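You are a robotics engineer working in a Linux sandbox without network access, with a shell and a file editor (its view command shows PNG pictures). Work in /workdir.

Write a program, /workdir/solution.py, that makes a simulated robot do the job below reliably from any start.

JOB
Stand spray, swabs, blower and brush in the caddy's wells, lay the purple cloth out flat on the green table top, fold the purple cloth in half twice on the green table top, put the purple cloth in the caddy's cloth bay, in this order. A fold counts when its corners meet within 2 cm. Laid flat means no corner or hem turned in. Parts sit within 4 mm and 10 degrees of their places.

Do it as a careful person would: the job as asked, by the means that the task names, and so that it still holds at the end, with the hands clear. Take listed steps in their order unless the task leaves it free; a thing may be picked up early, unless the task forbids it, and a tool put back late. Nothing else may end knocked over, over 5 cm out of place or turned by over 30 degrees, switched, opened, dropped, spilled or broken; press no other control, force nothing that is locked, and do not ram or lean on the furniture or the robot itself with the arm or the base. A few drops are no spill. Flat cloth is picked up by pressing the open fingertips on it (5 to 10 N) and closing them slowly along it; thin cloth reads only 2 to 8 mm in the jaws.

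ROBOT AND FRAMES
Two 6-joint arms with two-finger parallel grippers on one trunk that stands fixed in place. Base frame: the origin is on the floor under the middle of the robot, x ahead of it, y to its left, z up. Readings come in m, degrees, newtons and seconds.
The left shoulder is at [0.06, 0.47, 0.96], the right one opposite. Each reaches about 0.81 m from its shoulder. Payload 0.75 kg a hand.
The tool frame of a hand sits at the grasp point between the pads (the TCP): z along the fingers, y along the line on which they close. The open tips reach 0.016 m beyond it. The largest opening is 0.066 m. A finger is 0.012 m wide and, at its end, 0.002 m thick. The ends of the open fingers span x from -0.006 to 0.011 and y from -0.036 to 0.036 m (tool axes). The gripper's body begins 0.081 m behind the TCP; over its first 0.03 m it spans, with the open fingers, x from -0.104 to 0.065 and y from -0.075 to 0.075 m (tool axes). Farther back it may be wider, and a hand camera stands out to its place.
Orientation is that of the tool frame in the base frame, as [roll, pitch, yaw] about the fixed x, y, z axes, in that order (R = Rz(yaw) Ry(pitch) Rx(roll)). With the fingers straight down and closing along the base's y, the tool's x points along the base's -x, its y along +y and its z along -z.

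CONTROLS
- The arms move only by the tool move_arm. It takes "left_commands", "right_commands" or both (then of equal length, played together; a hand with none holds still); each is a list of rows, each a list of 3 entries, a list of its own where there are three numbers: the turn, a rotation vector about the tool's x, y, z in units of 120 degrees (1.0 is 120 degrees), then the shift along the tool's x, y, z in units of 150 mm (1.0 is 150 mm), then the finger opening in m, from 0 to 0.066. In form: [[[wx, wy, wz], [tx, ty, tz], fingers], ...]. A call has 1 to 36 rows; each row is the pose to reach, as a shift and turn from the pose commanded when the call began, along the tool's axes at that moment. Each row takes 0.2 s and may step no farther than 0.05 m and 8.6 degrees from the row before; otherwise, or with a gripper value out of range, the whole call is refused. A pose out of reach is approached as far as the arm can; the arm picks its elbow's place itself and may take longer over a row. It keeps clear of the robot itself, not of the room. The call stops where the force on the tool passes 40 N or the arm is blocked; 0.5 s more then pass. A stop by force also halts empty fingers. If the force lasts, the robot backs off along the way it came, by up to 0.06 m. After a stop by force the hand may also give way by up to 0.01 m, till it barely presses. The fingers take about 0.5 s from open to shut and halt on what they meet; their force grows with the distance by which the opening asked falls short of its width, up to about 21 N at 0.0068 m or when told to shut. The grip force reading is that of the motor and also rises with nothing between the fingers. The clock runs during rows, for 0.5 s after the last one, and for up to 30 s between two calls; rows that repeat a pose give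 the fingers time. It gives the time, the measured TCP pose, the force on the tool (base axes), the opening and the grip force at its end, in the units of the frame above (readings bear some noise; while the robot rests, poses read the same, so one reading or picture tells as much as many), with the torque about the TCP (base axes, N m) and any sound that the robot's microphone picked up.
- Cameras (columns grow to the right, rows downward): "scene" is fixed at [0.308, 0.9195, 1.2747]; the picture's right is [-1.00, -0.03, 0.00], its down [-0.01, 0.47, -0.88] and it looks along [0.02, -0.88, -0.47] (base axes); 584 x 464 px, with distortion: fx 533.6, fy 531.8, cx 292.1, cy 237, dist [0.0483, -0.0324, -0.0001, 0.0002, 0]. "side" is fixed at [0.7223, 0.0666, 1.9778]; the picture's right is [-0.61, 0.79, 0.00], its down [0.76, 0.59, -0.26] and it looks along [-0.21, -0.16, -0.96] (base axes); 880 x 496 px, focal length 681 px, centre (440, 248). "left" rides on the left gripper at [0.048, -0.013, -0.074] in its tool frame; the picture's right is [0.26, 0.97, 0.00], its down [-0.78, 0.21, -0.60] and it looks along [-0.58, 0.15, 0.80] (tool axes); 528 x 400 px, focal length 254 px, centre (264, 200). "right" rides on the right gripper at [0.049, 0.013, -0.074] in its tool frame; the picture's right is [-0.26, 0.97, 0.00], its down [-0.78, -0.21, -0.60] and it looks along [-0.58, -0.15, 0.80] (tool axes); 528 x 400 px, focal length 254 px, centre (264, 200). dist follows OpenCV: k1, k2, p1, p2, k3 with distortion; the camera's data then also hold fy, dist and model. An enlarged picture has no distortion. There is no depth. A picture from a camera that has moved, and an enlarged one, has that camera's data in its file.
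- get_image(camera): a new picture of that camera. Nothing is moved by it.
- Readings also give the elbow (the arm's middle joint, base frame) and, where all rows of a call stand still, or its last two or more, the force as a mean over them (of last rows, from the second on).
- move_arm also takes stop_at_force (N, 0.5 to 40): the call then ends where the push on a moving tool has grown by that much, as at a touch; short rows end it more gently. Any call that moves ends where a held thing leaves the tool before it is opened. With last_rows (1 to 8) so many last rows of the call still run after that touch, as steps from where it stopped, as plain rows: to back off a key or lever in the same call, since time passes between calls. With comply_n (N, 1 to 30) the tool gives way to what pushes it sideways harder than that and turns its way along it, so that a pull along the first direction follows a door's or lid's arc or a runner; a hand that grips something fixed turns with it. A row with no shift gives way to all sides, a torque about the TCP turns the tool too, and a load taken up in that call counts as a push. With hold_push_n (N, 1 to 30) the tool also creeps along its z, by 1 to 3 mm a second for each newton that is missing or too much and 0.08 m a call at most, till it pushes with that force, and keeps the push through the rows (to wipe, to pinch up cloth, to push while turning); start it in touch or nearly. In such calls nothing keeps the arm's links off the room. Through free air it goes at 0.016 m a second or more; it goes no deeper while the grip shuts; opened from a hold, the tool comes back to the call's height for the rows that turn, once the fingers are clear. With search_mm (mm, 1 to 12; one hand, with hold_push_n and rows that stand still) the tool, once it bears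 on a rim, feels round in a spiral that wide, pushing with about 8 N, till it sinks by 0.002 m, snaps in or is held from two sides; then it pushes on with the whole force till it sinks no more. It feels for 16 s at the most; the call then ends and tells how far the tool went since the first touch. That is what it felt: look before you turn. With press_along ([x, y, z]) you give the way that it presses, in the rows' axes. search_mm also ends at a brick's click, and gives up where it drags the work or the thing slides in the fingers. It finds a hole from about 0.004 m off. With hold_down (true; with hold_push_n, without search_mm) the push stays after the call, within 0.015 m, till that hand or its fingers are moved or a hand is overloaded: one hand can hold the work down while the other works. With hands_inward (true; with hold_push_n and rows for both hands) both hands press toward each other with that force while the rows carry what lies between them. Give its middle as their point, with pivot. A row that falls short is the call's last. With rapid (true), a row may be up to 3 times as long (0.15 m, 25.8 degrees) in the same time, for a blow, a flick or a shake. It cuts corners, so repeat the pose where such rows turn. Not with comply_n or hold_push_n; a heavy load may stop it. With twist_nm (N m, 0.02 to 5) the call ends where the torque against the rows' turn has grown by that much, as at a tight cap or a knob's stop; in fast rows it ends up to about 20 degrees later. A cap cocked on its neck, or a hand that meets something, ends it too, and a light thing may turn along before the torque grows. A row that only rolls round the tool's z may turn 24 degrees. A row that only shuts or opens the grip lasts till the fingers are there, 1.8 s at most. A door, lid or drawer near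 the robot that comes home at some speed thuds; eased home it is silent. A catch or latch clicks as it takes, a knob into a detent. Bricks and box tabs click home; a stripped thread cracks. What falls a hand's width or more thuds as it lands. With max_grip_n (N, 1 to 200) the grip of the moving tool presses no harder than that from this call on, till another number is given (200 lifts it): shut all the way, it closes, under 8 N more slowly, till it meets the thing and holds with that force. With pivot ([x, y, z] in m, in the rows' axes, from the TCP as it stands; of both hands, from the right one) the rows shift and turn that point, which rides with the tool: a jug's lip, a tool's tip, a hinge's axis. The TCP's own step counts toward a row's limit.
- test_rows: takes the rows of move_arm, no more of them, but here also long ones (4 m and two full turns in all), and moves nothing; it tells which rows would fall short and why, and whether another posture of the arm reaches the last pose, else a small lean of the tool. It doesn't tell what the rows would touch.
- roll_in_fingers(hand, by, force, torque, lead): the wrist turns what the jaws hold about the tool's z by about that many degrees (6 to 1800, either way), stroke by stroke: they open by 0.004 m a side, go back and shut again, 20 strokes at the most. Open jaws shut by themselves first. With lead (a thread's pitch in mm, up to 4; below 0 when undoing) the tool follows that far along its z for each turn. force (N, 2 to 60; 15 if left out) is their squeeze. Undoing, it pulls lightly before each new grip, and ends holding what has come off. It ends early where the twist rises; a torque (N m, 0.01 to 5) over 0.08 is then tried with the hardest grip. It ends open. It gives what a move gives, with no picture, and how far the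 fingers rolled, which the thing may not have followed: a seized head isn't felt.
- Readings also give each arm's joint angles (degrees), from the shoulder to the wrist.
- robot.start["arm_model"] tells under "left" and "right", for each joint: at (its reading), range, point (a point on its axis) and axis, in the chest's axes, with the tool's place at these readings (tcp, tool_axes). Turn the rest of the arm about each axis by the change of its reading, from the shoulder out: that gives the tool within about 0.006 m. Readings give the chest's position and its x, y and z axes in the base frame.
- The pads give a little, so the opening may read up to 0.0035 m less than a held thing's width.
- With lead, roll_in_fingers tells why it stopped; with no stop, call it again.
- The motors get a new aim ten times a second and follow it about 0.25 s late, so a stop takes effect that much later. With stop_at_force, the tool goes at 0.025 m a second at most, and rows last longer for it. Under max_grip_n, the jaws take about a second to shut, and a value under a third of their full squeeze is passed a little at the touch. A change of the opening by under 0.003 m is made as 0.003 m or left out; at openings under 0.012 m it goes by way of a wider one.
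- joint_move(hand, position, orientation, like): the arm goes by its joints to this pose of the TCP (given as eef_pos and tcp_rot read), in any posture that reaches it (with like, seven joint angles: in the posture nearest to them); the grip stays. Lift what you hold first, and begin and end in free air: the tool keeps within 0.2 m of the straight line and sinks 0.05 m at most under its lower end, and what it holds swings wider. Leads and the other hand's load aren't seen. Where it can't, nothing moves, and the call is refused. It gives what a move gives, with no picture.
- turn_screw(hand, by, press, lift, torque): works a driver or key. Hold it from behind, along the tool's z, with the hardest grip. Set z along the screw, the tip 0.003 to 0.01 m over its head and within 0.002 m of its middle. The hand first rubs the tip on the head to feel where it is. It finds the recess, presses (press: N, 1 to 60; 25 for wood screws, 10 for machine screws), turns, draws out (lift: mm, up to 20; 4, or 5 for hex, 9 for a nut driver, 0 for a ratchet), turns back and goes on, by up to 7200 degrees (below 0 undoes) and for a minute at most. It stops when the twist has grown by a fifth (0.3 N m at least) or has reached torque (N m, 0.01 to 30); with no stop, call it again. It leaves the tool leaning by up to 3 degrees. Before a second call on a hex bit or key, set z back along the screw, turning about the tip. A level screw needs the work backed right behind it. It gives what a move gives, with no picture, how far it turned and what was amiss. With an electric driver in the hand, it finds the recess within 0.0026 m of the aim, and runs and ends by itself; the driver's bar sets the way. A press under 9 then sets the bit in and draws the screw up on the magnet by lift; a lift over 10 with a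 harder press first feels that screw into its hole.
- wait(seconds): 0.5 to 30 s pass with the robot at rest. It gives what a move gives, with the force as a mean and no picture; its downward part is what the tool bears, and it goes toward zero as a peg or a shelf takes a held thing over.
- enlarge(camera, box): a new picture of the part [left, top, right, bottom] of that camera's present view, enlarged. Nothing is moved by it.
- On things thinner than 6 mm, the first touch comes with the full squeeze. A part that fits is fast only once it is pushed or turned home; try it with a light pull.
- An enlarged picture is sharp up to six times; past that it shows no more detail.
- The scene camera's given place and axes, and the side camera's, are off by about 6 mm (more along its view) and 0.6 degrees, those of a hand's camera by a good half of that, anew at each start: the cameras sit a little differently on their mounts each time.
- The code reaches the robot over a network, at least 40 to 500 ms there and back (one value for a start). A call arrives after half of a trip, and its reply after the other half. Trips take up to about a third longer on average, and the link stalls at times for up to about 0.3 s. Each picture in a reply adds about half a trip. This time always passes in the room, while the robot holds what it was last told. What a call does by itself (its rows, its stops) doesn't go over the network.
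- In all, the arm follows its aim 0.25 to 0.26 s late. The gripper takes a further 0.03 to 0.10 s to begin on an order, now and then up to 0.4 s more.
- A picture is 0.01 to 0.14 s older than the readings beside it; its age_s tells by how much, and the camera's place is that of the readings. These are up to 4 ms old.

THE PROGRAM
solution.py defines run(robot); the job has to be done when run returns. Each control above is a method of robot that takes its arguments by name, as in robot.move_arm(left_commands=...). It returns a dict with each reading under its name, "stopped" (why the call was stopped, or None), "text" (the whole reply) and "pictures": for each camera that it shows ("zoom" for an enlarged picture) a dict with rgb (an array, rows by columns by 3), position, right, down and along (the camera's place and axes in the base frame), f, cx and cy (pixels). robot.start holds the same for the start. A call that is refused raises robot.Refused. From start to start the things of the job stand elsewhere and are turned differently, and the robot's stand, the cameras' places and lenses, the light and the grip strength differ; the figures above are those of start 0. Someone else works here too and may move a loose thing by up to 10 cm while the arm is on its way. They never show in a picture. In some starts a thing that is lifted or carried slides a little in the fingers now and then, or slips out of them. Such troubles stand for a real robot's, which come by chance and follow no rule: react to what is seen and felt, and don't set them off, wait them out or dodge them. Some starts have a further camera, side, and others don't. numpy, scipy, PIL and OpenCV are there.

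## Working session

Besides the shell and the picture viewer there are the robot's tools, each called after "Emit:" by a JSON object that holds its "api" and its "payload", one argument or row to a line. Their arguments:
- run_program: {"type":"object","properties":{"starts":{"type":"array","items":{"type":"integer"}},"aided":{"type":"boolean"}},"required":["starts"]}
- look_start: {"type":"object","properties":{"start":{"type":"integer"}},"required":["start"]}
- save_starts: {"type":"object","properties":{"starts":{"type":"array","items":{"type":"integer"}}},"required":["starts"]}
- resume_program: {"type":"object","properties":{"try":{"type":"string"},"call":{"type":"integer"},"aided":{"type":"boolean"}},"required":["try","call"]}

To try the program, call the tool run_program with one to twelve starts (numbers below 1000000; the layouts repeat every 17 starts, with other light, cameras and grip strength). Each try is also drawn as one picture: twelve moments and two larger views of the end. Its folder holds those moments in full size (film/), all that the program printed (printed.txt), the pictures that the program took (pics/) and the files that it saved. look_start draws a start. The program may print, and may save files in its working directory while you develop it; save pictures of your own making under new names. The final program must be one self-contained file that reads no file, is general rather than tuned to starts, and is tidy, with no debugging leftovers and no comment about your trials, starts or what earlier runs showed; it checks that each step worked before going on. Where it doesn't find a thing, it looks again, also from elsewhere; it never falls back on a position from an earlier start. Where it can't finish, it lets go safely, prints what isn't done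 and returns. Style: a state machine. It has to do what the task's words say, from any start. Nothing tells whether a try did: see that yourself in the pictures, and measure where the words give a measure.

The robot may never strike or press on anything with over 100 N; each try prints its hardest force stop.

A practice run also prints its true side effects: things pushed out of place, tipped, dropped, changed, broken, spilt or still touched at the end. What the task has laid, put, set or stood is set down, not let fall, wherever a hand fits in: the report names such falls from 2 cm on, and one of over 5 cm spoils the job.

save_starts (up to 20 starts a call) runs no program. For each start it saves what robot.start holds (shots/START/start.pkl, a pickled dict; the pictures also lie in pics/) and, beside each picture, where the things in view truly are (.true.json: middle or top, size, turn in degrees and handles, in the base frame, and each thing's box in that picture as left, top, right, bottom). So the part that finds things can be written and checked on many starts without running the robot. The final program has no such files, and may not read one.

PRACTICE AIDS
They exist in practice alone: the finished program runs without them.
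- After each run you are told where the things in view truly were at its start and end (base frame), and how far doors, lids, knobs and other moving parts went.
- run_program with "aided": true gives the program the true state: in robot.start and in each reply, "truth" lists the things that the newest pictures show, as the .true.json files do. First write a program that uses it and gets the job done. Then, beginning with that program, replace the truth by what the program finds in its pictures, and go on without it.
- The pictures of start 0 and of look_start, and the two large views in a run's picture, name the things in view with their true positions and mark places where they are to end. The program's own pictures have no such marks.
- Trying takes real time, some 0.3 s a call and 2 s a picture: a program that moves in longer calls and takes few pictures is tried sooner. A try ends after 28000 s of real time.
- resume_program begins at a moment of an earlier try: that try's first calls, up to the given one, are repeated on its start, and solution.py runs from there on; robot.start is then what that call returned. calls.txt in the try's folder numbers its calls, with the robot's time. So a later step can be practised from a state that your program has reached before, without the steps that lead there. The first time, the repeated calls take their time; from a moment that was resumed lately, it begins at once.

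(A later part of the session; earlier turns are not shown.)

Emit:
{"api": "run_program", "payload": {
  "starts": [17,18,19,20,21,22,23,25,27,29,30,31],
  "aided": true
}}

```text
start 17: the program ran to its end; ended at 423 s after 210 calls; force stops 0; side effects: none; picture: runs/084_start17/film.png
truly, at the start (base frame, m): blue spray bottle middle [0.383, 0.363, 0.79], turned -73.0 degrees; white swab pot middle [0.384, 0.099, 0.777], turned -104.0 degrees; red dust blower middle [0.397, 0.283, 0.794], turned -102.0 degrees; dusting brush middle [0.426, -0.048, 0.793], turned -92.0 degrees; purple cloth middle [0.571, -0.291, 0.756], its own corners [[0.569, -0.184, 0.741], [0.54, -0.269, 0.741], [0.559, -0.428, 0.741], [0.637, -0.219, 0.741]], 25% lying open; green table top top [0.586, -0.108, 0.74], turned 90.0 degrees; caddy's cloth bay top [0.55, 0.126, 0.744], turned -90.0 degrees; yellow cleaning caddy middle [0.55, 0.19, 0.753], turned -90.0 degrees
truly, at the end (base frame, m): blue spray bottle middle [0.624, 0.324, 0.794], turned -54.0 degrees; white swab pot middle [0.575, 0.324, 0.781], turned -72.0 degrees; red dust blower middle [0.519, 0.324, 0.798], turned -105.0 degrees; dusting brush middle [0.468, 0.324, 0.797], turned -42.0 degrees; purple cloth middle [0.485, -0.136, 0.743], its own corners [[0.317, -0.008, 0.741], [0.34, -0.276, 0.741], [0.596, -0.285, 0.741], [0.598, 0.013, 0.745]], 81% lying open; green table top top [0.586, -0.108, 0.74], turned 90.0 degrees; caddy's cloth bay top [0.549, 0.126, 0.744], turned -90.0 degrees; yellow cleaning caddy middle [0.549, 0.19, 0.753], turned -90.0 degrees
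V 0.032 0.022 done 4 spread spread recover recover recover recover recover recover recover recover recover recover recover recover recover recover recover recover recover recover recover recover recover recover recover recover recover recover give_up calls 210 real 17

start 18: the program ran to its end; ended at 1052 s after 513 calls; force stops 0; side effects: none; picture: runs/084_start18/film.png
truly, at the start (base frame, m): blue spray bottle middle [0.306, 0.267, 0.79], turned 93.0 degrees; white swab pot middle [0.324, 0.344, 0.777], turned 157.0 degrees; red dust blower middle [0.342, 0.102, 0.794], turned -179.0 degrees; dusting brush middle [0.364, -0.125, 0.793], turned 58.0 degrees; purple cloth middle [0.583, -0.287, 0.755], its own corners [[0.62, -0.194, 0.741], [0.562, -0.253, 0.741], [0.531, -0.408, 0.741], [0.672, -0.253, 0.741]], 24% lying open; green table top top [0.537, -0.158, 0.74], turned 90.0 degrees; caddy's cloth bay top [0.5, 0.076, 0.744], turned -90.0 degrees; yellow cleaning caddy middle [0.5, 0.14, 0.753], turned -90.0 degrees
truly, at the end (base frame, m): blue spray bottle middle [0.579, 0.279, 0.794], turned 144.0 degrees; white swab pot middle [0.529, 0.277, 0.781], turned 167.0 degrees; red dust blower middle [0.473, 0.277, 0.798], turned -165.0 degrees; dusting brush middle [0.423, 0.274, 0.797], turned 91.0 degrees; purple cloth middle [0.391, -0.22, 0.755], its own corners [[0.514, -0.246, 0.741], [0.374, -0.215, 0.756], [0.347, -0.315, 0.749], [0.362, -0.217, 0.751]], 23% lying open; green table top top [0.537, -0.158, 0.74], turned 90.0 degrees; caddy's cloth bay top [0.509, 0.078, 0.744], turned -88.0 degrees; yellow cleaning caddy middle [0.507, 0.142, 0.753], turned -88.0 degrees
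V 0.04 0.022 TIMEUP 4 spread spread spread spread spread spread spread spread fold fold spread spread calls 513 real 50

start 19: the program ran to its end; ended at 1271 s after 664 calls; force stops 0; side effects: cc cloth is still touched; picture: runs/084_start19/film.png
truly, at the start (base frame, m): blue spray bottle middle [0.393, -0.064, 0.79], turned -43.0 degrees; white swab pot middle [0.376, 0.125, 0.777], turned 11.0 degrees; red dust blower middle [0.392, 0.261, 0.794], turned -163.0 degrees; dusting brush middle [0.463, -0.053, 0.793], turned -91.0 degrees; purple cloth middle [0.514, -0.256, 0.759], its own corners [[0.554, -0.138, 0.741], [0.504, -0.201, 0.741], [0.423, -0.349, 0.741], [0.574, -0.265, 0.742]], 19% lying open; green table top top [0.586, -0.108, 0.74], turned 90.0 degrees; caddy's cloth bay top [0.55, 0.126, 0.744], turned -90.0 degrees; yellow cleaning caddy middle [0.55, 0.19, 0.753], turned -90.0 degrees
truly, at the end (base frame, m): blue spray bottle middle [0.629, 0.324, 0.794], turned -14.0 degrees; white swab pot middle [0.579, 0.324, 0.781], turned 42.0 degrees; red dust blower middle [0.523, 0.324, 0.798], turned -118.0 degrees; dusting brush middle [0.473, 0.325, 0.797], turned -74.0 degrees; purple cloth middle [0.503, -0.22, 0.742], its own corners [[0.364, -0.072, 0.748], [0.362, -0.382, 0.741], [0.664, -0.361, 0.741], [0.646, -0.064, 0.741]], 95% lying open; green table top top [0.586, -0.108, 0.74], turned 90.0 degrees; caddy's cloth bay top [0.551, 0.126, 0.744], turned -90.0 degrees; yellow cleaning caddy middle [0.551, 0.19, 0.753], turned -90.0 degrees
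V 0.032 0.022 TIMEUP 4 recover spread spread spread spread spread spread spread spread fold recover spread smooth spread smooth spread spread fold recover spread smooth spread calls 664 real 50

start 20: the program ran to its end; ended at 419 s after 237 calls; force stops 0; side effects: none; picture: runs/084_start20/film.png
truly, at the start (base frame, m): blue spray bottle middle [0.345, 0.308, 0.79], turned 56.0 degrees; white swab pot middle [0.314, 0.147, 0.777], turned -174.0 degrees; red dust blower middle [0.334, 0.236, 0.794], turned -68.0 degrees; dusting brush middle [0.306, 0.041, 0.793], turned -149.0 degrees; purple cloth middle [0.588, -0.215, 0.753], its own corners [[0.579, -0.1, 0.75], [0.541, -0.179, 0.741], [0.562, -0.341, 0.741], [0.681, -0.206, 0.741]], 24% lying open; green table top top [0.536, -0.108, 0.74], turned 90.0 degrees; caddy's cloth bay top [0.5, 0.126, 0.744], turned -90.0 degrees; yellow cleaning caddy middle [0.5, 0.19, 0.753], turned -90.0 degrees
truly, at the end (base frame, m): blue spray bottle middle [0.577, 0.324, 0.794], turned 70.0 degrees; white swab pot middle [0.527, 0.324, 0.781], turned -139.0 degrees; red dust blower middle [0.472, 0.324, 0.798], turned -47.0 degrees; dusting brush middle [0.421, 0.323, 0.797], turned -95.0 degrees; purple cloth middle [0.45, -0.159, 0.742], its own corners [[0.599, -0.067, 0.741], [0.296, -0.054, 0.741], [0.292, -0.312, 0.741], [0.607, -0.305, 0.743]], 88% lying open; green table top top [0.536, -0.108, 0.74], turned 90.0 degrees; caddy's cloth bay top [0.501, 0.125, 0.744], turned -90.0 degrees; yellow cleaning caddy middle [0.501, 0.19, 0.753], turned -90.0 degrees
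V 0.04 0.022 done 4 spread spread recover recover recover recover recover recover recover recover recover recover recover recover recover recover recover recover recover recover recover recover recover recover recover recover recover recover give_up calls 237 real 18

start 21: the program ran to its end; ended at 366 s after 264 calls; force stops 0; side effects: none; picture: runs/084_start21/film.png
truly, at the start (base frame, m): blue spray bottle middle [0.47, 0.416, 0.79], turned 52.0 degrees; white swab pot middle [0.353, 0.114, 0.777], turned -90.0 degrees; red dust blower middle [0.34, -0.086, 0.794], turned 46.0 degrees; dusting brush middle [0.345, 0.265, 0.793], turned 165.0 degrees; purple cloth middle [0.505, -0.21, 0.756], its own corners [[0.49, -0.1, 0.741], [0.473, -0.185, 0.74], [0.472, -0.333, 0.741], [0.578, -0.176, 0.741]], 21% lying open; green table top top [0.536, -0.108, 0.74], turned 90.0 degrees; caddy's cloth bay top [0.5, 0.126, 0.744], turned -90.0 degrees; yellow cleaning caddy middle [0.5, 0.19, 0.753], turned -90.0 degrees
truly, at the end (base frame, m): blue spray bottle middle [0.577, 0.324, 0.794], turned 43.0 degrees; white swab pot middle [0.35, 0.184, 0.777], turned 29.0 degrees; red dust blower middle [0.34, -0.086, 0.794], turned 46.0 degrees; dusting brush middle [0.345, 0.265, 0.793], turned 165.0 degrees; purple cloth middle [0.505, -0.21, 0.756], its own corners [[0.49, -0.1, 0.741], [0.473, -0.185, 0.74], [0.472, -0.333, 0.741], [0.578, -0.176, 0.741]], 21% lying open; green table top top [0.536, -0.108, 0.74], turned 90.0 degrees; caddy's cloth bay top [0.5, 0.125, 0.744], turned -90.0 degrees; yellow cleaning caddy middle [0.501, 0.19, 0.753], turned -90.0 degrees
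V 0.032 0.03 done 1 give_up calls 264 real 12

start 22: the program ran to its end; ended at 860 s after 447 calls; force stops 0; side effects: cc cloth is still touched; picture: runs/084_start22/film.png
truly, at the start (base frame, m): blue spray bottle middle [0.35, 0.375, 0.79], turned -92.0 degrees; white swab pot middle [0.451, -0.05, 0.777], turned 40.0 degrees; red dust blower middle [0.332, 0.161, 0.794], turned 61.0 degrees; dusting brush middle [0.315, 0.068, 0.793], turned 55.0 degrees; purple cloth middle [0.552, -0.198, 0.757], its own corners [[0.536, -0.084, 0.741], [0.509, -0.179, 0.74], [0.552, -0.325, 0.741], [0.595, -0.147, 0.741]], 22% lying open; green table top top [0.536, -0.108, 0.74], turned 90.0 degrees; caddy's cloth bay top [0.5, 0.126, 0.744], turned -90.0 degrees; yellow cleaning caddy middle [0.5, 0.19, 0.753], turned -90.0 degrees
truly, at the end (base frame, m): blue spray bottle middle [0.577, 0.325, 0.794], turned -89.0 degrees; white swab pot middle [0.528, 0.325, 0.781], turned 76.0 degrees; red dust blower middle [0.47, 0.325, 0.798], turned 90.0 degrees; dusting brush middle [0.421, 0.324, 0.797], turned 106.0 degrees; purple cloth middle [0.439, -0.158, 0.741], its own corners [[0.286, -0.314, 0.741], [0.596, -0.306, 0.741], [0.584, 0.002, 0.741], [0.28, -0.016, 0.748]], 95% lying open; green table top top [0.536, -0.108, 0.74], turned 90.0 degrees; caddy's cloth bay top [0.5, 0.126, 0.744], turned -90.0 degrees; yellow cleaning caddy middle [0.5, 0.19, 0.753], turned -90.0 degrees
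V 0.032 0.03 done 4 spread spread spread spread spread spread spread fold recover fold recover spread recover recover recover recover recover recover recover recover recover recover recover recover recover recover recover recover recover recover recover recover recover recover recover recover give_up calls 447 real 38

start 23: the program ran to its end; ended at 776 s after 422 calls; force stops 1, the hardest at 40 N; side effects: none; picture: runs/084_start23/film.png
truly, at the start (base frame, m): blue spray bottle middle [0.308, 0.324, 0.79], turned -14.0 degrees; white swab pot middle [0.31, -0.099, 0.777], turned -27.0 degrees; red dust blower middle [0.258, 0.215, 0.794], turned 77.0 degrees; dusting brush middle [0.27, 0.0, 0.793], turned 87.0 degrees; purple cloth middle [0.443, -0.366, 0.759], its own corners [[0.427, -0.244, 0.741], [0.413, -0.341, 0.741], [0.442, -0.511, 0.741], [0.493, -0.34, 0.741]], 21% lying open; green table top top [0.486, -0.158, 0.74], turned 90.0 degrees; caddy's cloth bay top [0.45, 0.076, 0.744], turned -90.0 degrees; yellow cleaning caddy middle [0.45, 0.14, 0.753], turned -90.0 degrees
truly, at the end (base frame, m): blue spray bottle middle [0.528, 0.274, 0.794], turned -11.0 degrees; white swab pot middle [0.479, 0.273, 0.781], turned 12.0 degrees; red dust blower middle [0.421, 0.274, 0.798], turned 116.0 degrees; dusting brush middle [0.372, 0.274, 0.797], turned 151.0 degrees; purple cloth middle [0.451, 0.068, 0.749], its own corners [[0.53, -0.005, 0.745], [0.527, 0.009, 0.745], [0.524, 0.006, 0.745], [0.517, 0.007, 0.78]], 26% lying open; green table top top [0.486, -0.158, 0.74], turned 90.0 degrees; caddy's cloth bay top [0.451, 0.075, 0.744], turned -90.0 degrees; yellow cleaning caddy middle [0.451, 0.139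, 0.753], turned -90.0 degrees
V 0.04 0.03 done 4 spread spread spread smooth smooth fold fold stow calls 422 real 37

start 25: the program ran to its end; ended at 510 s after 317 calls; force stops 0; side effects: none; picture: runs/084_start25/film.png
truly, at the start (base frame, m): blue spray bottle middle [0.382, 0.226, 0.79], turned 176.0 degrees; white swab pot middle [0.383, 0.048, 0.777], turned -91.0 degrees; red dust blower middle [0.388, 0.308, 0.794], turned 49.0 degrees; dusting brush middle [0.436, -0.126, 0.793], turned -31.0 degrees; purple cloth middle [0.645, -0.292, 0.754], its own corners [[0.637, -0.18, 0.741], [0.604, -0.265, 0.741], [0.595, -0.412, 0.741], [0.7, -0.298, 0.742]], 27% lying open; green table top top [0.586, -0.158, 0.74], turned 90.0 degrees; caddy's cloth bay top [0.55, 0.076, 0.744], turned -90.0 degrees; yellow cleaning caddy middle [0.55, 0.14, 0.753], turned -90.0 degrees
truly, at the end (base frame, m): blue spray bottle middle [0.629, 0.273, 0.794], turned -152.0 degrees; white swab pot middle [0.58, 0.272, 0.781], turned -59.0 degrees; red dust blower middle [0.523, 0.272, 0.798], turned 52.0 degrees; dusting brush middle [0.474, 0.272, 0.797], turned 23.0 degrees; purple cloth middle [0.411, -0.193, 0.735], its own corners [[0.569, -0.062, 0.742], [0.316, -0.069, 0.679], [0.284, -0.243, 0.665], [0.476, -0.192, 0.741]], 57% lying open; green table top top [0.586, -0.158, 0.74], turned 90.0 degrees; caddy's cloth bay top [0.553, 0.074, 0.744], turned -90.0 degrees; yellow cleaning caddy middle [0.552, 0.138, 0.753], turned -90.0 degrees
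V 0.04 0.022 done 4 spread spread spread spread spread recover recover recover recover recover recover recover recover recover recover recover recover recover recover recover recover recover recover recover recover recover recover recover recover recover recover give_up calls 317 real 21

start 27: the program ran to its end; ended at 379 s after 218 calls; force stops 0; side effects: none; picture: runs/084_start27/film.png
truly, at the start (base frame, m): blue spray bottle middle [0.339, 0.039, 0.79], turned -131.0 degrees; white swab pot middle [0.328, 0.124, 0.777], turned -54.0 degrees; red dust blower middle [0.325, 0.372, 0.794], turned 102.0 degrees; dusting brush middle [0.35, 0.262, 0.793], turned 43.0 degrees; purple cloth middle [0.547, -0.225, 0.762], its own corners [[0.535, -0.107, 0.741], [0.516, -0.201, 0.741], [0.536, -0.353, 0.741], [0.583, -0.186, 0.741]], 19% lying open; green table top top [0.536, -0.108, 0.74], turned 90.0 degrees; caddy's cloth bay top [0.5, 0.126, 0.744], turned -90.0 degrees; yellow cleaning caddy middle [0.5, 0.19, 0.753], turned -90.0 degrees
truly, at the end (base frame, m): blue spray bottle middle [0.577, 0.325, 0.794], turned -91.0 degrees; white swab pot middle [0.528, 0.325, 0.781], turned -19.0 degrees; red dust blower middle [0.471, 0.325, 0.798], turned 102.0 degrees; dusting brush middle [0.421, 0.325, 0.797], turned 57.0 degrees; purple cloth middle [0.421, -0.137, 0.743], its own corners [[0.268, -0.1, 0.74], [0.267, -0.264, 0.74], [0.567, -0.289, 0.741], [0.455, -0.079, 0.741]], 76% lying open; green table top top [0.536, -0.108, 0.74], turned 90.0 degrees; caddy's cloth bay top [0.5, 0.126, 0.744], turned -90.0 degrees; yellow cleaning caddy middle [0.5, 0.191, 0.753], turned -90.0 degrees
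V 0.04 0.022 done 4 spread spread spread recover recover recover recover recover recover recover recover recover recover recover recover recover recover recover recover recover recover recover recover recover recover recover recover recover recover give_up calls 218 real 18

start 29: the program ran to its end; ended at 349 s after 212 calls; force stops 1, the hardest at 53 N; side effects: none; picture: runs/084_start29/film.png
truly, at the start (base frame, m): blue spray bottle middle [0.259, 0.268, 0.79], turned -91.0 degrees; white swab pot middle [0.282, 0.407, 0.777], turned -134.0 degrees; red dust blower middle [0.296, 0.2, 0.794], turned 79.0 degrees; dusting brush middle [0.423, -0.036, 0.793], turned 76.0 degrees; purple cloth middle [0.48, -0.183, 0.756], its own corners [[0.473, -0.072, 0.741], [0.448, -0.149, 0.741], [0.43, -0.322, 0.745], [0.561, -0.164, 0.741]], 24% lying open; green table top top [0.486, -0.108, 0.74], turned 90.0 degrees; caddy's cloth bay top [0.45, 0.126, 0.744], turned -90.0 degrees; yellow cleaning caddy middle [0.45, 0.19, 0.753], turned -90.0 degrees
truly, at the end (base frame, m): blue spray bottle middle [0.527, 0.325, 0.794], turned -48.0 degrees; white swab pot middle [0.477, 0.325, 0.781], turned -123.0 degrees; red dust blower middle [0.421, 0.324, 0.798], turned 90.0 degrees; dusting brush middle [0.371, 0.324, 0.797], turned 119.0 degrees; purple cloth middle [0.42, -0.134, 0.743], its own corners [[0.339, -0.042, 0.741], [0.217, -0.181, 0.74], [0.388, -0.219, 0.744], [0.583, -0.125, 0.741]], 73% lying open; green table top top [0.486, -0.108, 0.74], turned 90.0 degrees; caddy's cloth bay top [0.45, 0.125, 0.744], turned -90.0 degrees; yellow cleaning caddy middle [0.45, 0.19, 0.753], turned -90.0 degrees
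V 0.032 0.03 done 4 recover spread spread recover recover recover recover recover recover recover recover recover recover recover recover recover recover recover recover recover recover recover recover recover recover recover recover recover give_up calls 212 real 17

start 30: the program ran to its end; ended at 1066 s after 653 calls; force stops 7, the hardest at 41 N; side effects: none; picture: runs/084_start30/film.png
truly, at the start (base frame, m): blue spray bottle middle [0.382, 0.377, 0.79], turned 169.0 degrees; white swab pot middle [0.385, 0.173, 0.777], turned -86.0 degrees; red dust blower middle [0.37, 0.273, 0.794], turned -161.0 degrees; dusting brush middle [0.379, 0.096, 0.793], turned 105.0 degrees; purple cloth middle [0.568, -0.193, 0.757], its own corners [[0.556, -0.079, 0.741], [0.543, -0.155, 0.741], [0.522, -0.302, 0.741], [0.629, -0.169, 0.741]], 22% lying open; green table top top [0.587, -0.108, 0.74], turned 90.0 degrees; caddy's cloth bay top [0.55, 0.126, 0.744], turned -90.0 degrees; yellow cleaning caddy middle [0.55, 0.19, 0.753], turned -90.0 degrees
truly, at the end (base frame, m): blue spray bottle middle [0.627, 0.324, 0.794], turned 170.0 degrees; white swab pot middle [0.578, 0.324, 0.781], turned -60.0 degrees; red dust blower middle [0.521, 0.324, 0.798], turned -148.0 degrees; dusting brush middle [0.471, 0.325, 0.797], turned 150.0 degrees; purple cloth middle [0.529, 0.116, 0.75], its own corners [[0.625, 0.07, 0.752], [0.573, 0.029, 0.759], [0.567, 0.033, 0.757], [0.605, 0.047, 0.753]], 26% lying open; green table top top [0.587, -0.108, 0.74], turned 90.0 degrees; caddy's cloth bay top [0.55, 0.126, 0.744], turned -90.0 degrees; yellow cleaning caddy middle [0.55, 0.19, 0.753], turned -90.0 degrees
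V 0.04 0.03 done 3 spread spread spread spread spread fold fold stow recover recover recover recover recover recover recover give_up calls 653 real 44

start 31: the program ran to its end; ended at 1196 s after 605 calls; force stops 0; side effects: none; picture: runs/084_start31/film.png
truly, at the start (base frame, m): blue spray bottle middle [0.241, 0.327, 0.79], turned 9.0 degrees; white swab pot middle [0.23, 0.119, 0.777], turned -56.0 degrees; red dust blower middle [0.229, 0.233, 0.794], turned 4.0 degrees; dusting brush middle [0.227, -0.075, 0.793], turned -28.0 degrees; purple cloth middle [0.395, -0.216, 0.754], its own corners [[0.383, -0.095, 0.741], [0.348, -0.179, 0.74], [0.341, -0.326, 0.741], [0.454, -0.198, 0.741]], 26% lying open; green table top top [0.437, -0.108, 0.74], turned 90.0 degrees; caddy's cloth bay top [0.4, 0.126, 0.744], turned -90.0 degrees; yellow cleaning caddy middle [0.4, 0.19, 0.753], turned -90.0 degrees
truly, at the end (base frame, m): blue spray bottle middle [0.475, 0.326, 0.794], turned -3.0 degrees; white swab pot middle [0.426, 0.326, 0.781], turned -58.0 degrees; red dust blower middle [0.37, 0.325, 0.798], turned -12.0 degrees; dusting brush middle [0.32, 0.325, 0.797], turned -14.0 degrees; purple cloth middle [0.425, -0.126, 0.745], its own corners [[0.329, 0.019, 0.767], [0.235, -0.197, 0.741], [0.526, -0.297, 0.741], [0.557, -0.062, 0.747]], 77% lying open; green table top top [0.437, -0.108, 0.74], turned 90.0 degrees; caddy's cloth bay top [0.4, 0.127, 0.744], turned -90.0 degrees; yellow cleaning caddy middle [0.4, 0.192, 0.753], turned -90.0 degrees
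V 0.04 0.03 TIMEUP 4 spread spread spread smooth spread spread spread spread spread smooth smooth spread spread smooth spread calls 605 real 50
```

```bash
cd /workdir; for s in 17 20 22 25 27 29; do echo "=== $s"; grep -n -m1 -B6 -A14 "Traceback" runs/084_start$s/log.txt | cut -c1-200; done 2>&1 | head -120
```

```text
=== 17
=== 20
=== 22
=== 25
=== 27
=== 29
```

```bash
cd /workdir && cut -c1-220 runs/084_start21/log.txt | head -120
```

```text
VARIANT 0.032 0.03
survey  call 0 t 0 real 0.0
calib 16 16 [0.5    0.1981 0.0176]
calib miss [0.1228 0.1351 0.2597 0.2562 0.2487 0.1725 0.2256 0.1901 0.1957 0.1869 0.2334 0.3087 0.205  0.2264 0.2641 0.3039]
table [ 0.28 -0.64] [0.808 0.436]
   notice spray 0.57 [2 0 0] | swabs 0.49 [0 1 0] | brush 0.55 [1 0 0]
   notice spray 0.51 [2 0 0] | swabs 0.46 [0 0 0] | brush 0.39 [1 0 0]
   notice swabs 0.47 [0 0 0] | blower 0.72 [ 1 -2  0]
next_thing  call 45 t 59.5 real 2.2
pick spray call 45 t 59.5 real 2.2
   grasp left yaw -7 lean 10
   notice spray 0.62 [1 0 0]
   around (np.float64(0.46), array([-3.3,  1.4, -4.6]))
   around (np.float64(0.46), array([ 1.8,  1.2, -0.6]))
   held 0.54 2 [ 3.2  0.  -0.9] [-0.154 -0.003 -0.988] 0.0324
   held 0.58 3 [ 3.2  0.  -1. ] [-0.151 -0.004 -0.989] 0.0324
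   held 0.59 4 [ 3.3  0.  -1. ] [-0.15  -0.004 -0.989] 0.0324
seat spray call 57 t 73.1 real 2.6
   held 0.57 5 [ 3.3  0.  -1. ] [-0.148 -0.004 -0.989] 0.0324
   held 0.72 6 [ 3.3 -0.  -1. ] [-0.148 -0.004 -0.989] 0.0324
   seat 0 [-4.1  0.6 29. ] 1.1 true [-4  1 29] 2
   held 0.66 7 [ 3.4 -0.  -1. ] [-0.149 -0.004 -0.989] 0.0324
   seat 0 [ 2.5 -0.3  5.8] 1.1 true [ 3 -1  6] 2
   held 0.68 8 [ 3.4 -0.  -1. ] [-0.149 -0.004 -0.989] 0.0324
   seat 0 [ 4.  -1.5  6. ] 0.6 true [ 4 -2  6] 1
   held 0.68 9 [ 3.5 -0.  -1. ] [-0.149 -0.003 -0.989] 0.0324
   seat 0 [-1.2  1.4  2.2] 0.8 true [-1  2  2] 1
   held 0.67 10 [ 3.5 -0.1 -1.1] [-0.149 -0.003 -0.989] 0.0324
   seat 0 [0.6 0.3 6.6] 0.8 true [ 1 -1  6] 1
   pressed 24.1 -17.5 true [  1  -1 -18] 1
check_seat spray call 73 t 95.8 real 3.3
   seated? 0.7 [ 0.3 -0.1  1. ] 0.0 true [  0  -1 -18] 0
next_thing spray call 74 t 95.8 real 3.3
pick swabs call 74 t 95.8 real 3.3
   grasp left yaw -20 lean 10
   notice swabs 0.38 [ 2 -2  0] | blower 0.73 [ 4 -4  0] | brush 0.65 [ 2 -1  0]
   around None
seek swabs call 79 t 104.4 real 3.6
   notice swabs 0.40 [ 1 -2  0] | brush 0.51 [ 1 -1  0]
   seek [(np.float64(0.4), 0)] [(np.float64(0.37), 0)]
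pick swabs call 83 t 110.2 real 3.8
   grasp left yaw 13 lean 20
   notice swabs 0.45 [ 1 -3  0] | brush 0.79 [ 3 -1  0]
   around (np.float64(0.18), array([-1.8, -3.5,  0.7]))
   around (np.float64(0.15), array([-0.4, -3.6, -4.7]))
   around None
seek swabs call 92 t 120.8 real 4.0
   notice swabs 0.48 [ 1 -2  0] | brush 0.51 [ 2 -2  0]
   seek [(np.float64(0.48), 0), (np.float64(0.29), 109)] [(np.float64(0.38), 0)]
pick swabs call 96 t 127.1 real 4.2
   grasp left yaw 13 lean 20
   notice swabs 0.40 [ 1 -3  0] | brush 0.68 [ 3 -1  0]
   around (np.float64(0.17), array([-2.6, -3.7, -2. ]))
   around (np.float64(0.17), array([ 1.5, -2.1, -2.4]))
   held 0.16 1 [2.7 1.5 7.6] [-0.534  0.059 -0.844] 0.042
   held 0.18 2 [2.9 1.3 7.4] [-0.536  0.062 -0.842] 0.042
   held 0.19 3 [3.2 1.2 8. ] [-0.552  0.066 -0.831] 0.042
seat swabs call 108 t 140.4 real 4.6
set_aside swabs call 108 t 140.4 real 4.6
   held 0.2 4 [3.2 1.2 8.4] [-0.561  0.068 -0.825] 0.042
   held 0.18 5 [3.2 1.3 8.7] [-0.567  0.069 -0.821] 0.042
   held 0.18 6 [3.1 1.3 9. ] [-0.571  0.069 -0.818] 0.042
seek swabs call 119 t 160.3 real 5.2
   notice swabs 0.37 [ 1 -2  0] | brush 0.40 [ 2 -2  0]
   seek [(np.float64(0.37), 0), (np.float64(0.25), 108)] [(np.float64(0.43), 0)]
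pick swabs call 123 t 166.2 real 5.4
   grasp left yaw 31 lean 20
   notice swabs 0.43 [ 1 -2  0] | brush 0.56 [ 2 -1  0]
   around (np.float64(0.18), array([-5.3,  4.7,  2.5]))
   around (np.float64(0.17), array([ 1.4, -1. , -4.4]))
   held 0.13 1 [2.4 1.  3. ] [-0.546  0.052 -0.836] 0.042
   held 0.19 2 [2.  1.2 3.6] [-0.546  0.05  -0.836] 0.042
   held 0.18 3 [1.9 1.3 3.3] [-0.538  0.049 -0.842] 0.042
seat swabs call 135 t 179.1 real 5.9
set_aside swabs call 135 t 179.1 real 5.9
   held 0.15 4 [2.  1.1 3.3] [-0.541  0.052 -0.839] 0.042
   held 0.14 5 [2.2 0.9 3.2] [-0.545  0.053 -0.837] 0.042
   held 0.15 6 [2.3 0.8 3.3] [-0.546  0.055 -0.836] 0.042
seek swabs call 146 t 198.0 real 6.5
   notice swabs 0.40 [ 1 -1  0] | brush 0.52 [ 1 -1  0]
   seek [(np.float64(0.4), 0), (np.float64(0.28), 111)] [(np.float64(0.49), 0)]
pick swabs call 150 t 204.2 real 6.7
   grasp left yaw 32 lean 20
   notice swabs 0.49 [ 1 -2  0] | brush 0.52 [ 2 -1  0]
   around (np.float64(0.16), array([ 0.9, -0.7, -1.6]))
   held 0.14 1 [-0.6  1.  11.7] [-0.588  0.053 -0.807] 0.0425
   held 0.19 2 [-0.6  1.  11.2] [-0.579  0.051 -0.814] 0.0425
   held 0.21 3 [-0.8  1.1 11.5] [-0.581  0.051 -0.812] 0.0425
seat swabs call 160 t 215.5 real 7.1
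set_aside swabs call 160 t 215.5 real 7.1
   held 0.17 4 [-0.8  1.1 11.5] [-0.581  0.051 -0.812] 0.0425
   held 0.15 5 [-0.3  0.7 11.1] [-0.586  0.052 -0.809] 0.0425
   held 0.14 6 [-0.3  0.6 11.5] [-0.589  0.053 -0.806] 0.0425
seek swabs call 171 t 234.9 real 7.6
   notice swabs 0.48 [ 1 -2  0] | brush 0.47 [ 2 -2  0]
   seek [(np.float64(0.48), 0), (np.float64(0.35), 102)] [(np.float64(0.57), 0)]
pick swabs call 175 t 241.0 real 7.8
   grasp left yaw 31 lean 20
   notice swabs 0.54 [ 2 -3  0] | brush 0.58 [ 3 -1  0]
   around (np.float64(0.21), array([-2.6,  0.2, -1. ]))
   around None
seek swabs call 182 t 249.7 real 8.1
   notice swabs 0.49 [ 1 -2  0] | brush 0.45 [ 1 -2  0]
   seek [(np.float64(0.49), 0), (np.float64(0.31), 110)] [(np.float64(0.6), 0)]
pick swabs call 186 t 256.3 real 8.3
   grasp left yaw 32 lean 20
   notice swabs 0.50 [ 2 -3  0] | brush 0.56 [ 3 -1  0]
   around (np.float64(0.17), array([ 0.4,  1.8, -2.1]))
   held 0.11 2 [ 1.7  0.1 -4.1] [-0.334 -0.003 -0.943] 0.042
   held 0.19 1 [2.3 0.8 7.6] [-0.569  0.05  -0.821] 0.042
   held 0.21 2 [2.1 0.9 8.3] [-0.575  0.052 -0.816] 0.042
seat swabs call 196 t 267.3 real 8.7
set_aside swabs call 196 t 267.3 real 8.7
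   held 0.15 3 [2.1 0.9 8.3] [-0.575  0.052 -0.816] 0.042
   held 0.13 4 [2.1 0.9 8.3] [-0.575  0.052 -0.816] 0.042
   held 0.14 5 [2.1 0.9 8.3] [-0.575  0.052 -0.816] 0.042
seek swabs call 207 t 287.2 real 9.4
   notice swabs 0.54 [ 1 -2  0] | brush 0.41 [ 2 -2  0]
   seek [(np.float64(0.54), 0), (np.float64(0.33), 100)] [(np.float64(0.67), 0)]
pick swabs call 211 t 292.8 real 9.5
```

```bash
cd /workdir && for s in 17 20 22 25 27 29 30; do echo "=== $s"; grep -n "trouble" runs/084_start$s/log.txt | cut -c1-200 | awk -F: '{k=$2 $3; if(k!=p) print; p=k}' | head -8; done; n=$(grep -n -m1 "trouble" runs/084_start17/log.txt | cut -d: -f1); sed -n "$((n-14)),$((n+8))p" runs/084_start17/log.txt | cut -c1-220
```

```text
=== 17
114:trouble: the right hand's way leads out of its reach
=== 20
125:trouble: the right hand was stopped on its way (the right hand fell short)
=== 22
169:trouble: a hand got no hold of the cloth
193:trouble: the right hand's way leads out of its reach
=== 25
177:trouble: the right hand was stopped on its way (the right hand fell short)
189:trouble: the right hand's way leads out of its reach
=== 27
122:trouble: the right hand was stopped on its way (the right hand fell short)
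125:trouble: the right hand's way leads out of its reach
=== 29
33:trouble: the left hand was stopped on its way (stopped in row 5 (left hand): the force on the tool passed its limit at 53 N (the readings are from after the stop); the commanded pose is now the mea
118:trouble: the right hand's way leads out of its reach
=== 30
191:trouble: the right hand was stopped on its way (stopped in row 4 (right hand): the force on the tool passed its limit at 40 N (the readings are from after the stop); the commanded pose is now the 
238:trouble: the right hand was stopped on its way (stopped in row 6 (right hand): the force on the tool passed its limit at 40 N (the readings are from after the stop); the commanded pose is now the 
259:trouble: the right hand was stopped on its way (stopped in row 5 (right hand): the force on the tool passed its limit at 40 N (the readings are from after the stop); the commanded pose is now the 
301:trouble: the right hand was stopped on its way (stopped in row 6 (right hand): the force on the tool passed its limit at 40 N (the readings are from after the stop); the commanded pose is now the 
322:trouble: the right hand was stopped on its way (stopped in row 5 (right hand): the force on the tool passed its limit at 40 N (the readings are from after the stop); the commanded pose is now the 
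   shift [-0.16  0.21  0.  ]
inspect  call 165 t 307.4 real 9.8
   scan d001 area 0.27  open 0.28 [[418, 20, 1], [385, -64, 0], [429, -242, 1], [474, -9, 1]]
spread  call 172 t 321.3 real 10.2
   pair #3+1 q0.37 #2+2 q0.53 True
   pinch left [ 0.465 -0.032] yaw -52 lean 20 0.0012
   pinch left [ 0.465 -0.032] yaw -52 lean 20 0.0028
   pinch right [ 0.433 -0.214] yaw 17 lean 0 0.002
   stretch 0.224 0.234
  snap 2 hang [[0.395, 0.007, 0.853], [0.43, -0.234, 0.821], [0.415, -0.286, 1.071], [0.421, -0.029, 1.068]] 0.1 1.108 {}
  snap 3 laid [[0.328, 0.015, 0.645], [0.308, -0.254, 0.63], [0.442, -0.288, 0.751], [0.453, -0.022, 0.742]] 0.48 0.784 {}
   laid False short 0.204 t 389.7
  snap 4 unpinched [[0.33, 0.005, 0.637], [0.312, -0.261, 0.63], [0.456, -0.295, 0.742], [0.45, 0.006, 0.753]] 0.47 0.765 {}
inspect  call 209 t 419.0 real 17.3
trouble: the right hand's way leads out of its reach
recover  call 210 t 422.8 real 17.4
trouble: the right hand's way leads out of its reach
recover  call 210 t 422.8 real 17.4
trouble: the right hand's way leads out of its reach
recover  call 210 t 422.8 real 17.4
trouble: the right hand's way leads out of its reach
recover  call 210 t 422.8 real 17.4
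trouble: the right hand's way leads out of its reach
```

```bash
cd /workdir && cat src/a_core.py
```

```text
"""Stands four things in a caddy's wells, then spreads a cloth, folds it twice and puts it in the caddy's bay.

The hands' cameras do the seeing. Pictures of the caddy first tell how far off the arms' readings are;
after that, places are in the base frame, in metres and degrees. The class Job is the state machine.
"""
import collections
import contextlib
import copy
import functools
import itertools
import re

import cv2
import numpy as np
from scipy import ndimage
from scipy.optimize import least_squares, minimize
from scipy.spatial.transform import Rotation

UP = np.array([0.0, 0.0, 1.0])
FINGERS_DOWN = np.diag([-1.0, 1.0, -1.0])
OPEN = 0.066
TIP = np.array([0.003, 0.0, 0.016])     # midway between the fingertips, tool frame
HANDS = ("left", "right")


class Trouble(Exception):
    """A step did not work."""


class GiveUp(Exception):
    """The job cannot be finished."""


# ------------------------------------------------------------------ geometry

def unit(v):
    v = np.asarray(v, float)
    return v / max(np.linalg.norm(v), 1e-12)


def norm(v):
    return float(np.linalg.norm(v))


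def at(xy, z):
    return np.array([xy[0], xy[1], z], float)


def heading(v):
    return float(np.degrees(np.arctan2(v[1], v[0])))


def direction(degrees):
    return np.array([np.cos(np.radians(degrees)), np.sin(np.radians(degrees))])


def wrap(degrees, period=360.0):
    return (degrees + period / 2) % period - period / 2


def turn(rotvec):
    return cv2.Rodrigues(np.asarray(rotvec, float).reshape(3))[0]


def rotvec_of(matrix):
    return Rotation.from_matrix(matrix).as_rotvec()


def swing(a, b):
    """The least turn that takes direction a to direction b."""
    return turn(unit(np.cross(a, b)) * np.arccos(np.clip(unit(a) @ unit(b), -1, 1)))


def spin(degrees):
    return turn(UP * np.radians(degrees))


def hand_axes(yaw, lean=0.0, toward=None):
    """Fingers down, the camera facing `yaw`; then the fingers lean by `lean` toward a heading."""
    way = direction(yaw if toward is None else toward)
    return turn(np.radians(lean) * np.array([way[1], -way[0], 0.0])) @ spin(yaw) @ FINGERS_DOWN


def lean_and_yaw(axes):
    """Splits a hand's orientation into its lean (a level rotation vector) and its yaw."""
    lean = unit(np.cross(-UP, axes[:, 2])) * np.arccos(np.clip(-axes[2, 2], -1, 1))
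    return lean, heading((turn(-lean) @ axes @ FINGERS_DOWN)[:, 0])


def steeper(axes, most):
    """The axes, leaning by no more than so many degrees."""
    lean, yaw = lean_and_yaw(axes)
    return turn(unit(lean) * min(norm(lean), np.radians(most))) @ hand_axes(yaw)


class Pose:
    def __init__(self, p, R):
        self.p, self.R = np.array(p, float), np.array(R, float)

    def __matmul__(self, other):
        return Pose(self.p + self.R @ other.p, self.R @ other.R)

    def inverse(self):
        return Pose(-self.R.T @ self.p, self.R.T)

    def point(self, local):
        return self.p + np.asarray(local) @ self.R.T

    def local(self, point):
        return (np.asarray(point) - self.p) @ self.R

    def shifted(self, by):
        return Pose(self.p + by, self.R)

    @property
    def tip(self):
        return self.point(TIP)


def tip_pose(tip, axes):
    return Pose(np.asarray(tip) - axes @ TIP, axes)


class View:
    """A picture with the pose of the camera that took it."""

    def __init__(self, picture):
        self.rgb = np.asarray(picture["rgb"])
        u, _, v = np.linalg.svd(np.array([picture[k] for k in ("right", "down", "along")], float).T)
        self.pose = Pose(picture["position"], u @ v)
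        self.f = float(picture["f"])
        self.centre = np.array([picture["cx"], picture["cy"]]) - 0.5
        self.hidden = np.zeros(self.rgb.shape[:2], bool)
        self.paints = None

    def placed(self, pose):
        other = copy.copy(self)
        other.pose = pose
        return other

    def nudged(self, x):
        return self.placed(Pose(self.pose.p + x[:3], turn(x[3:6]) @ self.pose.R))

    def project(self, points):
        d = self.pose.local(points)
        return self.centre + self.f * d[..., :2] / np.maximum(d[..., 2:], 1e-3)

    def rays(self, pixels):
        d = (np.asarray(pixels, float) - self.centre) / self.f
        return np.concatenate([d, np.ones(d.shape[:-1] + (1,))], -1) @ self.pose.R.T

    def on_plane(self, pixels, z):
        d = self.rays(pixels)
        return self.pose.p + d * (z - self.pose.p[2]) / np.minimum(d[..., 2:], -1e-3)

    def sample(self, image, points, outside=0.0):
        q = np.clip(self.project(points), -1e4, 1e4).astype(np.float32)
        return cv2.remap(np.asarray(image, np.float32), q[..., 0], q[..., 1], cv2.INTER_LINEAR,
                         borderValue=outside)


def shares(rgb, blur=0.8):
    """The red, green and blue share of every pixel, and its brightness."""
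    f = cv2.GaussianBlur(rgb.astype(np.float32), (0, 0), blur)
    total = f.sum(2) + 9
    return (f[..., 0] + 3) / total, (f[..., 1] + 3) / total, (f[..., 2] + 3) / total, f.max(2)


def is_green(rgb):
    r, g, b, _ = shares(rgb)
    return (g - r > 0.035) & (g - b > 0.015)


def is_yellow(rgb):
    r, g, b, _ = shares(rgb)
    return (r - b > 0.16) & (g > 0.6 * r) & (r > g) & (g - b > 0.1)


class Probes:
    """Short lines in a picture, across the points of a model's outline."""

    def __init__(self, view, points, tangents, inward, reach):
        self.q = view.project(points)
        self.t = view.project(points + 1e-4 * tangents) - self.q
        self.t /= np.maximum(np.linalg.norm(self.t, axis=1, keepdims=True), 1e-9)
        n = np.c_[-self.t[:, 1], self.t[:, 0]]
        self.normals = n * np.sign(((view.project(points + 1e-4 * inward) - self.q) * n).sum(1))[:, None]
        self.s = np.arange(-reach - 2, reach + 2.01, 0.5)
        self.free = self.read(np.float32(view.hidden), 0, 1).max(1) == 0

    def read(self, image, aside=0, outside=0, way=cv2.INTER_LINEAR):
        where = (self.q + aside * self.t)[:, None] + self.s[:, None] * self.normals[:, None]
        where = np.clip(where, -1e4, 1e4).astype(np.float32)
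        return cv2.remap(image, where[..., 0], where[..., 1], way, borderValue=outside)

    def slope(self, image):
        """How the image rises inward along each line, per pixel."""
        profile = sum(self.read(image, aside) for aside in (-1, 0, 1)) / 3
        return 2 * ndimage.gaussian_filter1d(profile, 1.4, axis=1, order=1)

    def edges(self, strength, least, weight=1.0):
        """Which lines have a peak of strength, and the pixels of these peaks."""
        k, i = np.arange(len(self.q)), np.clip(3 + (strength * weight)[:, 3:-3].argmax(1), 4, len(self.s) - 5)
        a, b, c = strength[k, i - 1], strength[k, i], strength[k, i + 1]
        offset = self.s[i] + 0.5 * np.clip(0.5 * (a - c) / np.minimum(a - 2 * b + c, -1e-6), -1, 1)
        return self.free & (b > least) & (b >= a) & (b >= c), self.q + offset[:, None] * self.normals


# ------------------------------------------------------------------ the arms

class Arm:
    """Kinematics of one arm, with the errors of its joints and of its camera's mount."""

    LENGTH, HAND = 0.601, 0.2
    # one sigma of: six joint offsets, the give of four joints under weight, camera shift and turn
    SPREAD = np.r_[[0.025] * 6, 0.003, 0.005, 0.012, 0.012, [0.004] * 3, [0.006] * 3]

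    def __init__(self, name, start):
        model = start["arm_model"][name]
        self.name = name
        self.moving = [i for i, (low, high) in enumerate(model["range"]) if high > low]
        chest = Pose(start["chest position"], np.eye(3))
        self.axes = np.array([unit(model["axis"][i]) for i in self.moving])
        self.points = chest.point([model["point"][i] for i in self.moving])
        self.rest = np.radians(model["at"])[self.moving]
        self.limits = np.radians(model["range"])[self.moving]
        u, _, v = np.linalg.svd(np.array(model["tool_axes"]).T)
        self.tool = Pose(chest.point(model["tcp"]), u @ v)
        self.shoulder = self.points[1]
        self.errors = np.zeros(len(self.SPREAD))
        self.note(start)
        self.aim = self.read
        self.pressed = False    # after pressing, the command lies some way beyond the aim
        self.opening = OPEN
        self.mount = self.read.inverse() @ View(start["pictures"][name]).pose

    def note(self, reply):
        self.q = np.radians(reply[self.name + "_joint angles"])[self.moving]
        self.read = Pose(reply[self.name + "_eef_pos"],
                         Rotation.from_euler("xyz", reply[self.name + "_tcp_rot"], degrees=True).as_matrix())
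        self.width = reply[self.name + "_gripper_width"]
        self.squeeze = reply[self.name + "_finger_force"]
        self.force = np.array(reply[self.name + "_ft_force"])

    def chain(self, q):
        """The joints' axes and points and the tool's pose at these angles."""
        R, t, axes, points = np.eye(3), np.zeros(3), [], []
        for axis, point, angle in zip(self.axes, self.points, q - self.rest):
            axes.append(R @ axis)
            points.append(R @ point + t)
            step = turn(axis * angle)
            t, R = t + R @ (point - step @ point), R @ step
        return np.array(axes), np.array(points), Pose(t, R) @ self.tool

    def weight_torques(self, q):
        axes, points, tool = self.chain(q)
        masses = [(0.8, (points[1] + points[2]) / 2, 1), (0.7, (points[2] + points[4]) / 2, 2),
                  (0.8, tool.point([0, 0, -0.12]), 4)]
        return np.array([sum(-9.81 * m * ((c[1] - p[1]) * a[0] - (c[0] - p[0]) * a[1])
                             for m, c, last in masses if j <= last)
                         for j, (a, p) in enumerate(zip(axes, points)) if 1 <= j <= 4])

    def joint_errors(self, q, errors):
        return errors[:6] + np.r_[0, errors[6:10] * self.weight_torques(q), 0]

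    def correction(self, q, errors=None):
        """The motion that takes the tool from where it is read to where it is."""
        errors = self.errors if errors is None else errors
        return self.chain(q + self.joint_errors(q, errors))[2] @ self.chain(q)[2].inverse()

    def camera(self, q, read_camera, errors=None):
        errors = self.errors if errors is None else errors
        return self.correction(q, errors) @ read_camera @ Pose(errors[10:13], turn(errors[13:16]))

    @property
    def pose(self):
        return self.correction(self.q) @ self.read

    def bearing(self, point):
        return heading(np.asarray(point)[:2] - self.shoulder[:2])

    def solve(self, pose, seed=None):
        """The joint readings at which the tool truly has this pose, or None."""
        if seed is None:
            q = self.rest.copy()
            q[0] += np.radians(wrap(self.bearing(pose.p) - self.bearing(self.tool.p))) * self.axes[0, 2]
            yaw = wrap(lean_and_yaw(pose.R)[1] - self.bearing(pose.p))
            q[5] = np.radians(yaw) * np.sign(self.axes[5, 2])
        else:
            q = seed + self.joint_errors(seed, self.errors)
        for _ in range(40):
            axes, points, tool = self.chain(q)
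            miss = np.r_[pose.p - tool.p, 0.2 * rotvec_of(pose.R @ tool.R.T)]
            if norm(miss) < 2e-5:
                return q - self.joint_errors(q, self.errors)
            jacobian = np.c_[np.cross(axes, tool.p - points), 0.2 * axes].T
            step = np.linalg.solve(jacobian.T @ jacobian + 2e-5 * np.eye(6), jacobian.T @ miss)
            q = q + step * min(1.0, 0.4 / norm(step))
        return None

    def spans(self, pose):
        return norm(pose.point([0, 0, -self.HAND]) - self.shoulder) <= self.LENGTH

    def posture(self, pose, margin):
        """The joint readings for a pose if they keep so many degrees from their stops, else None."""
        q = self.solve(pose) if self.spans(pose) else None
        slack = np.radians(margin)
        return q if q is not None and np.all((q > self.limits[:, 0] + slack) & (q < self.limits[:, 1] - slack)) else None

    def between(self, a, b, share):
        """The pose part of the way from a to b; the wrist never turns through its stops."""
        (lean_a, yaw_a), (lean_b, yaw_b) = lean_and_yaw(a.R), lean_and_yaw(b.R)
        yaw_a = self.bearing(a.p) + wrap(yaw_a - self.bearing(a.p))
        yaw_b = self.bearing(b.p) + wrap(yaw_b - self.bearing(b.p))
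        R = turn(lean_a + share * (lean_b - lean_a)) @ spin(yaw_a + share * (yaw_b - yaw_a)) @ FINGERS_DOWN
        return self.drawn_in(tip_pose(a.tip + share * (b.tip - a.tip), R))

    def drawn_in(self, pose):
        """The pose, or the nearest one at the same height that the arm is long enough for."""
        wrist = pose.point([0, 0, -self.HAND]) - self.shoulder
        spare = np.sqrt(max(self.LENGTH ** 2 - wrist[2] ** 2, 0.01)) - norm(wrist[:2])
        return pose.shifted(at(min(spare, 0) * unit(wrist[:2]), 0))

    def steps_needed(self, a, b, step, degrees):
        marks = [self.between(a, b, s).R for s in np.linspace(0, 1, 5)]
        angle = 4 * max(np.degrees(norm(rotvec_of(m.T @ n))) for m, n in zip(marks, marks[1:]))
        return int(np.ceil(max(norm(b.p - a.p) / step, angle / degrees, 1e-6)))


class Rig:
    """Moves the hands and takes pictures, in true coordinates."""

    def __init__(self, robot):
        self.robot, self.start = robot, robot.start
        self.arms = {name: Arm(name, robot.start) for name in HANDS}
        self.reply = robot.start

    def note(self, reply):
        self.reply = reply
        for arm in self.arms.values():
            arm.note(reply)
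        return reply

    def send(self, rows, **options):
        """One call. rows: for each hand a list of (pose as read, finger opening). Returns why it stopped, if it did."""
        commands = {}
        for name, line in rows.items():
            aim = self.arms[name].aim
            commands[name + "_commands"] = [
                [(np.degrees(rotvec_of(aim.R.T @ pose.R)) / 120).tolist(), (aim.local(pose.p) / 0.15).tolist(),
                 float(np.clip(opening, 0, OPEN))] for pose, opening in line]
        try:
            reply = self.note(self.robot.move_arm(**commands, **options))
        except self.robot.Refused as refusal:
            raise Trouble(f"a move was refused ({refusal})")
        stopped = reply["stopped"]
        for name, line in rows.items():
            arm = self.arms[name]
            arm.aim, arm.opening = line[-1]
            arm.pressed |= "hold_push_n" in options
            if not stopped and not arm.pressed and norm(arm.read.p - arm.aim.p) > 0.045:
                stopped = f"the {name} hand fell short"
                DEV.show("   !! short", arm.read.p, arm.aim.p, reply["text"][:300])  # DEV
        for name in rows if stopped else ():
            self.arms[name].aim = self.arms[name].read
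        return stopped

    def follow(self, paths, step=0.04, openings=None, rest=0, **options):
        """Takes the hands through their waypoints together. Returns why it stopped, if it did."""
        pace = 3 if options.get("rapid") else 1
        here = {name: self.aimed(name) for name in paths}
        seeds = {name: self.arms[name].q for name in paths}
        marks = [{name: self.arms[name].aim for name in paths}]
        for leg in zip(*paths.values()):
            goals = dict(zip(paths, leg))
            count = max(self.arms[n].steps_needed(here[n], goals[n], step, 7.5 * pace) for n in paths)
            for i in range(1, count + 1):
                for name in paths:
                    arm = self.arms[name]
                    seeds[name] = arm.solve(arm.between(here[name], goals[name], i / count), seeds[name])
                    if seeds[name] is None or abs(seeds[name][5]) > arm.limits[5, 1]:
                        raise Trouble(f"the {name} hand's way leads out of its reach")
                poses = {name: self.arms[name].chain(seeds[name])[2] for name in paths}
                marks += self.short_steps(marks[-1], poses, pace)
            here = goals
        marks = marks[1:] + marks[-1:] * rest
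        for first in range(0, len(marks), 36):
            stopped = self.send({name: [(mark[name], (openings or {}).get(name, self.arms[name].opening))
                                        for mark in marks[first:first + 36]] for name in paths}, **options)
            if stopped:
                return stopped
        for arm in map(self.arms.get, paths):
            if arm.pressed:
                arm.aim, arm.pressed = arm.read, False
        return None

    @staticmethod
    def short_steps(a, b, pace):
        """Rows from the poses a to the poses b, none longer than a row may be."""
        turns = {name: rotvec_of(b[name].R @ a[name].R.T) for name in a}
        count = 1 + int(max(max(norm(b[n].p - a[n].p) / 0.049, norm(turns[n]) / 0.148) for n in a) / pace)
        return [{name: Pose(a[name].p + share * (b[name].p - a[name].p), turn(share * turns[name]) @ a[name].R)
                 for name in a} for share in np.arange(1, count + 1) / count]

    def aimed(self, name):
        arm = self.arms[name]
        return arm.correction(arm.q) @ arm.aim

    def go(self, name, *poses, opening=None, **options):
        return self.follow({name: poses}, openings=None if opening is None else {name: opening}, **options)

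    def settle(self, name, pose, within=0.002, tries=3):
        """Corrects the hand until it rests at the pose."""
        arm = self.arms[name]
        for _ in range(tries):
            if norm(arm.pose.tip - pose.tip) < within and norm(rotvec_of(arm.pose.R.T @ pose.R)) < 0.012:
                break
            arm.aim = arm.read
            self.go(name, pose)

    def set_fingers(self, openings, rows=1, **options):
        """Moves only the fingers, evenly over so many rows."""
        lines = {}
        for name, opening in openings.items():
            arm = self.arms[name]
            lines[name] = [(arm.aim, w) for w in np.linspace(arm.opening, opening, rows + 1)[1:]]
        return self.send(lines, **options)

    def look(self, camera, box=None):
        if box is None:
            view = View(self.robot.get_image(camera=camera)["pictures"][camera])
        else:
            view = View(self.robot.enlarge(camera=camera, box=[int(v) for v in box])["pictures"]["zoom"])
        if camera in self.arms:
            arm = self.arms[camera]
            view.arm, view.q, view.read, view.width = arm, arm.q, view.pose, arm.width
            view.pose = arm.camera(arm.q, view.read)
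            view.hand = view.pose @ (arm.mount @ Pose(arm.errors[10:13], turn(arm.errors[13:16]))).inverse()
        return view
```

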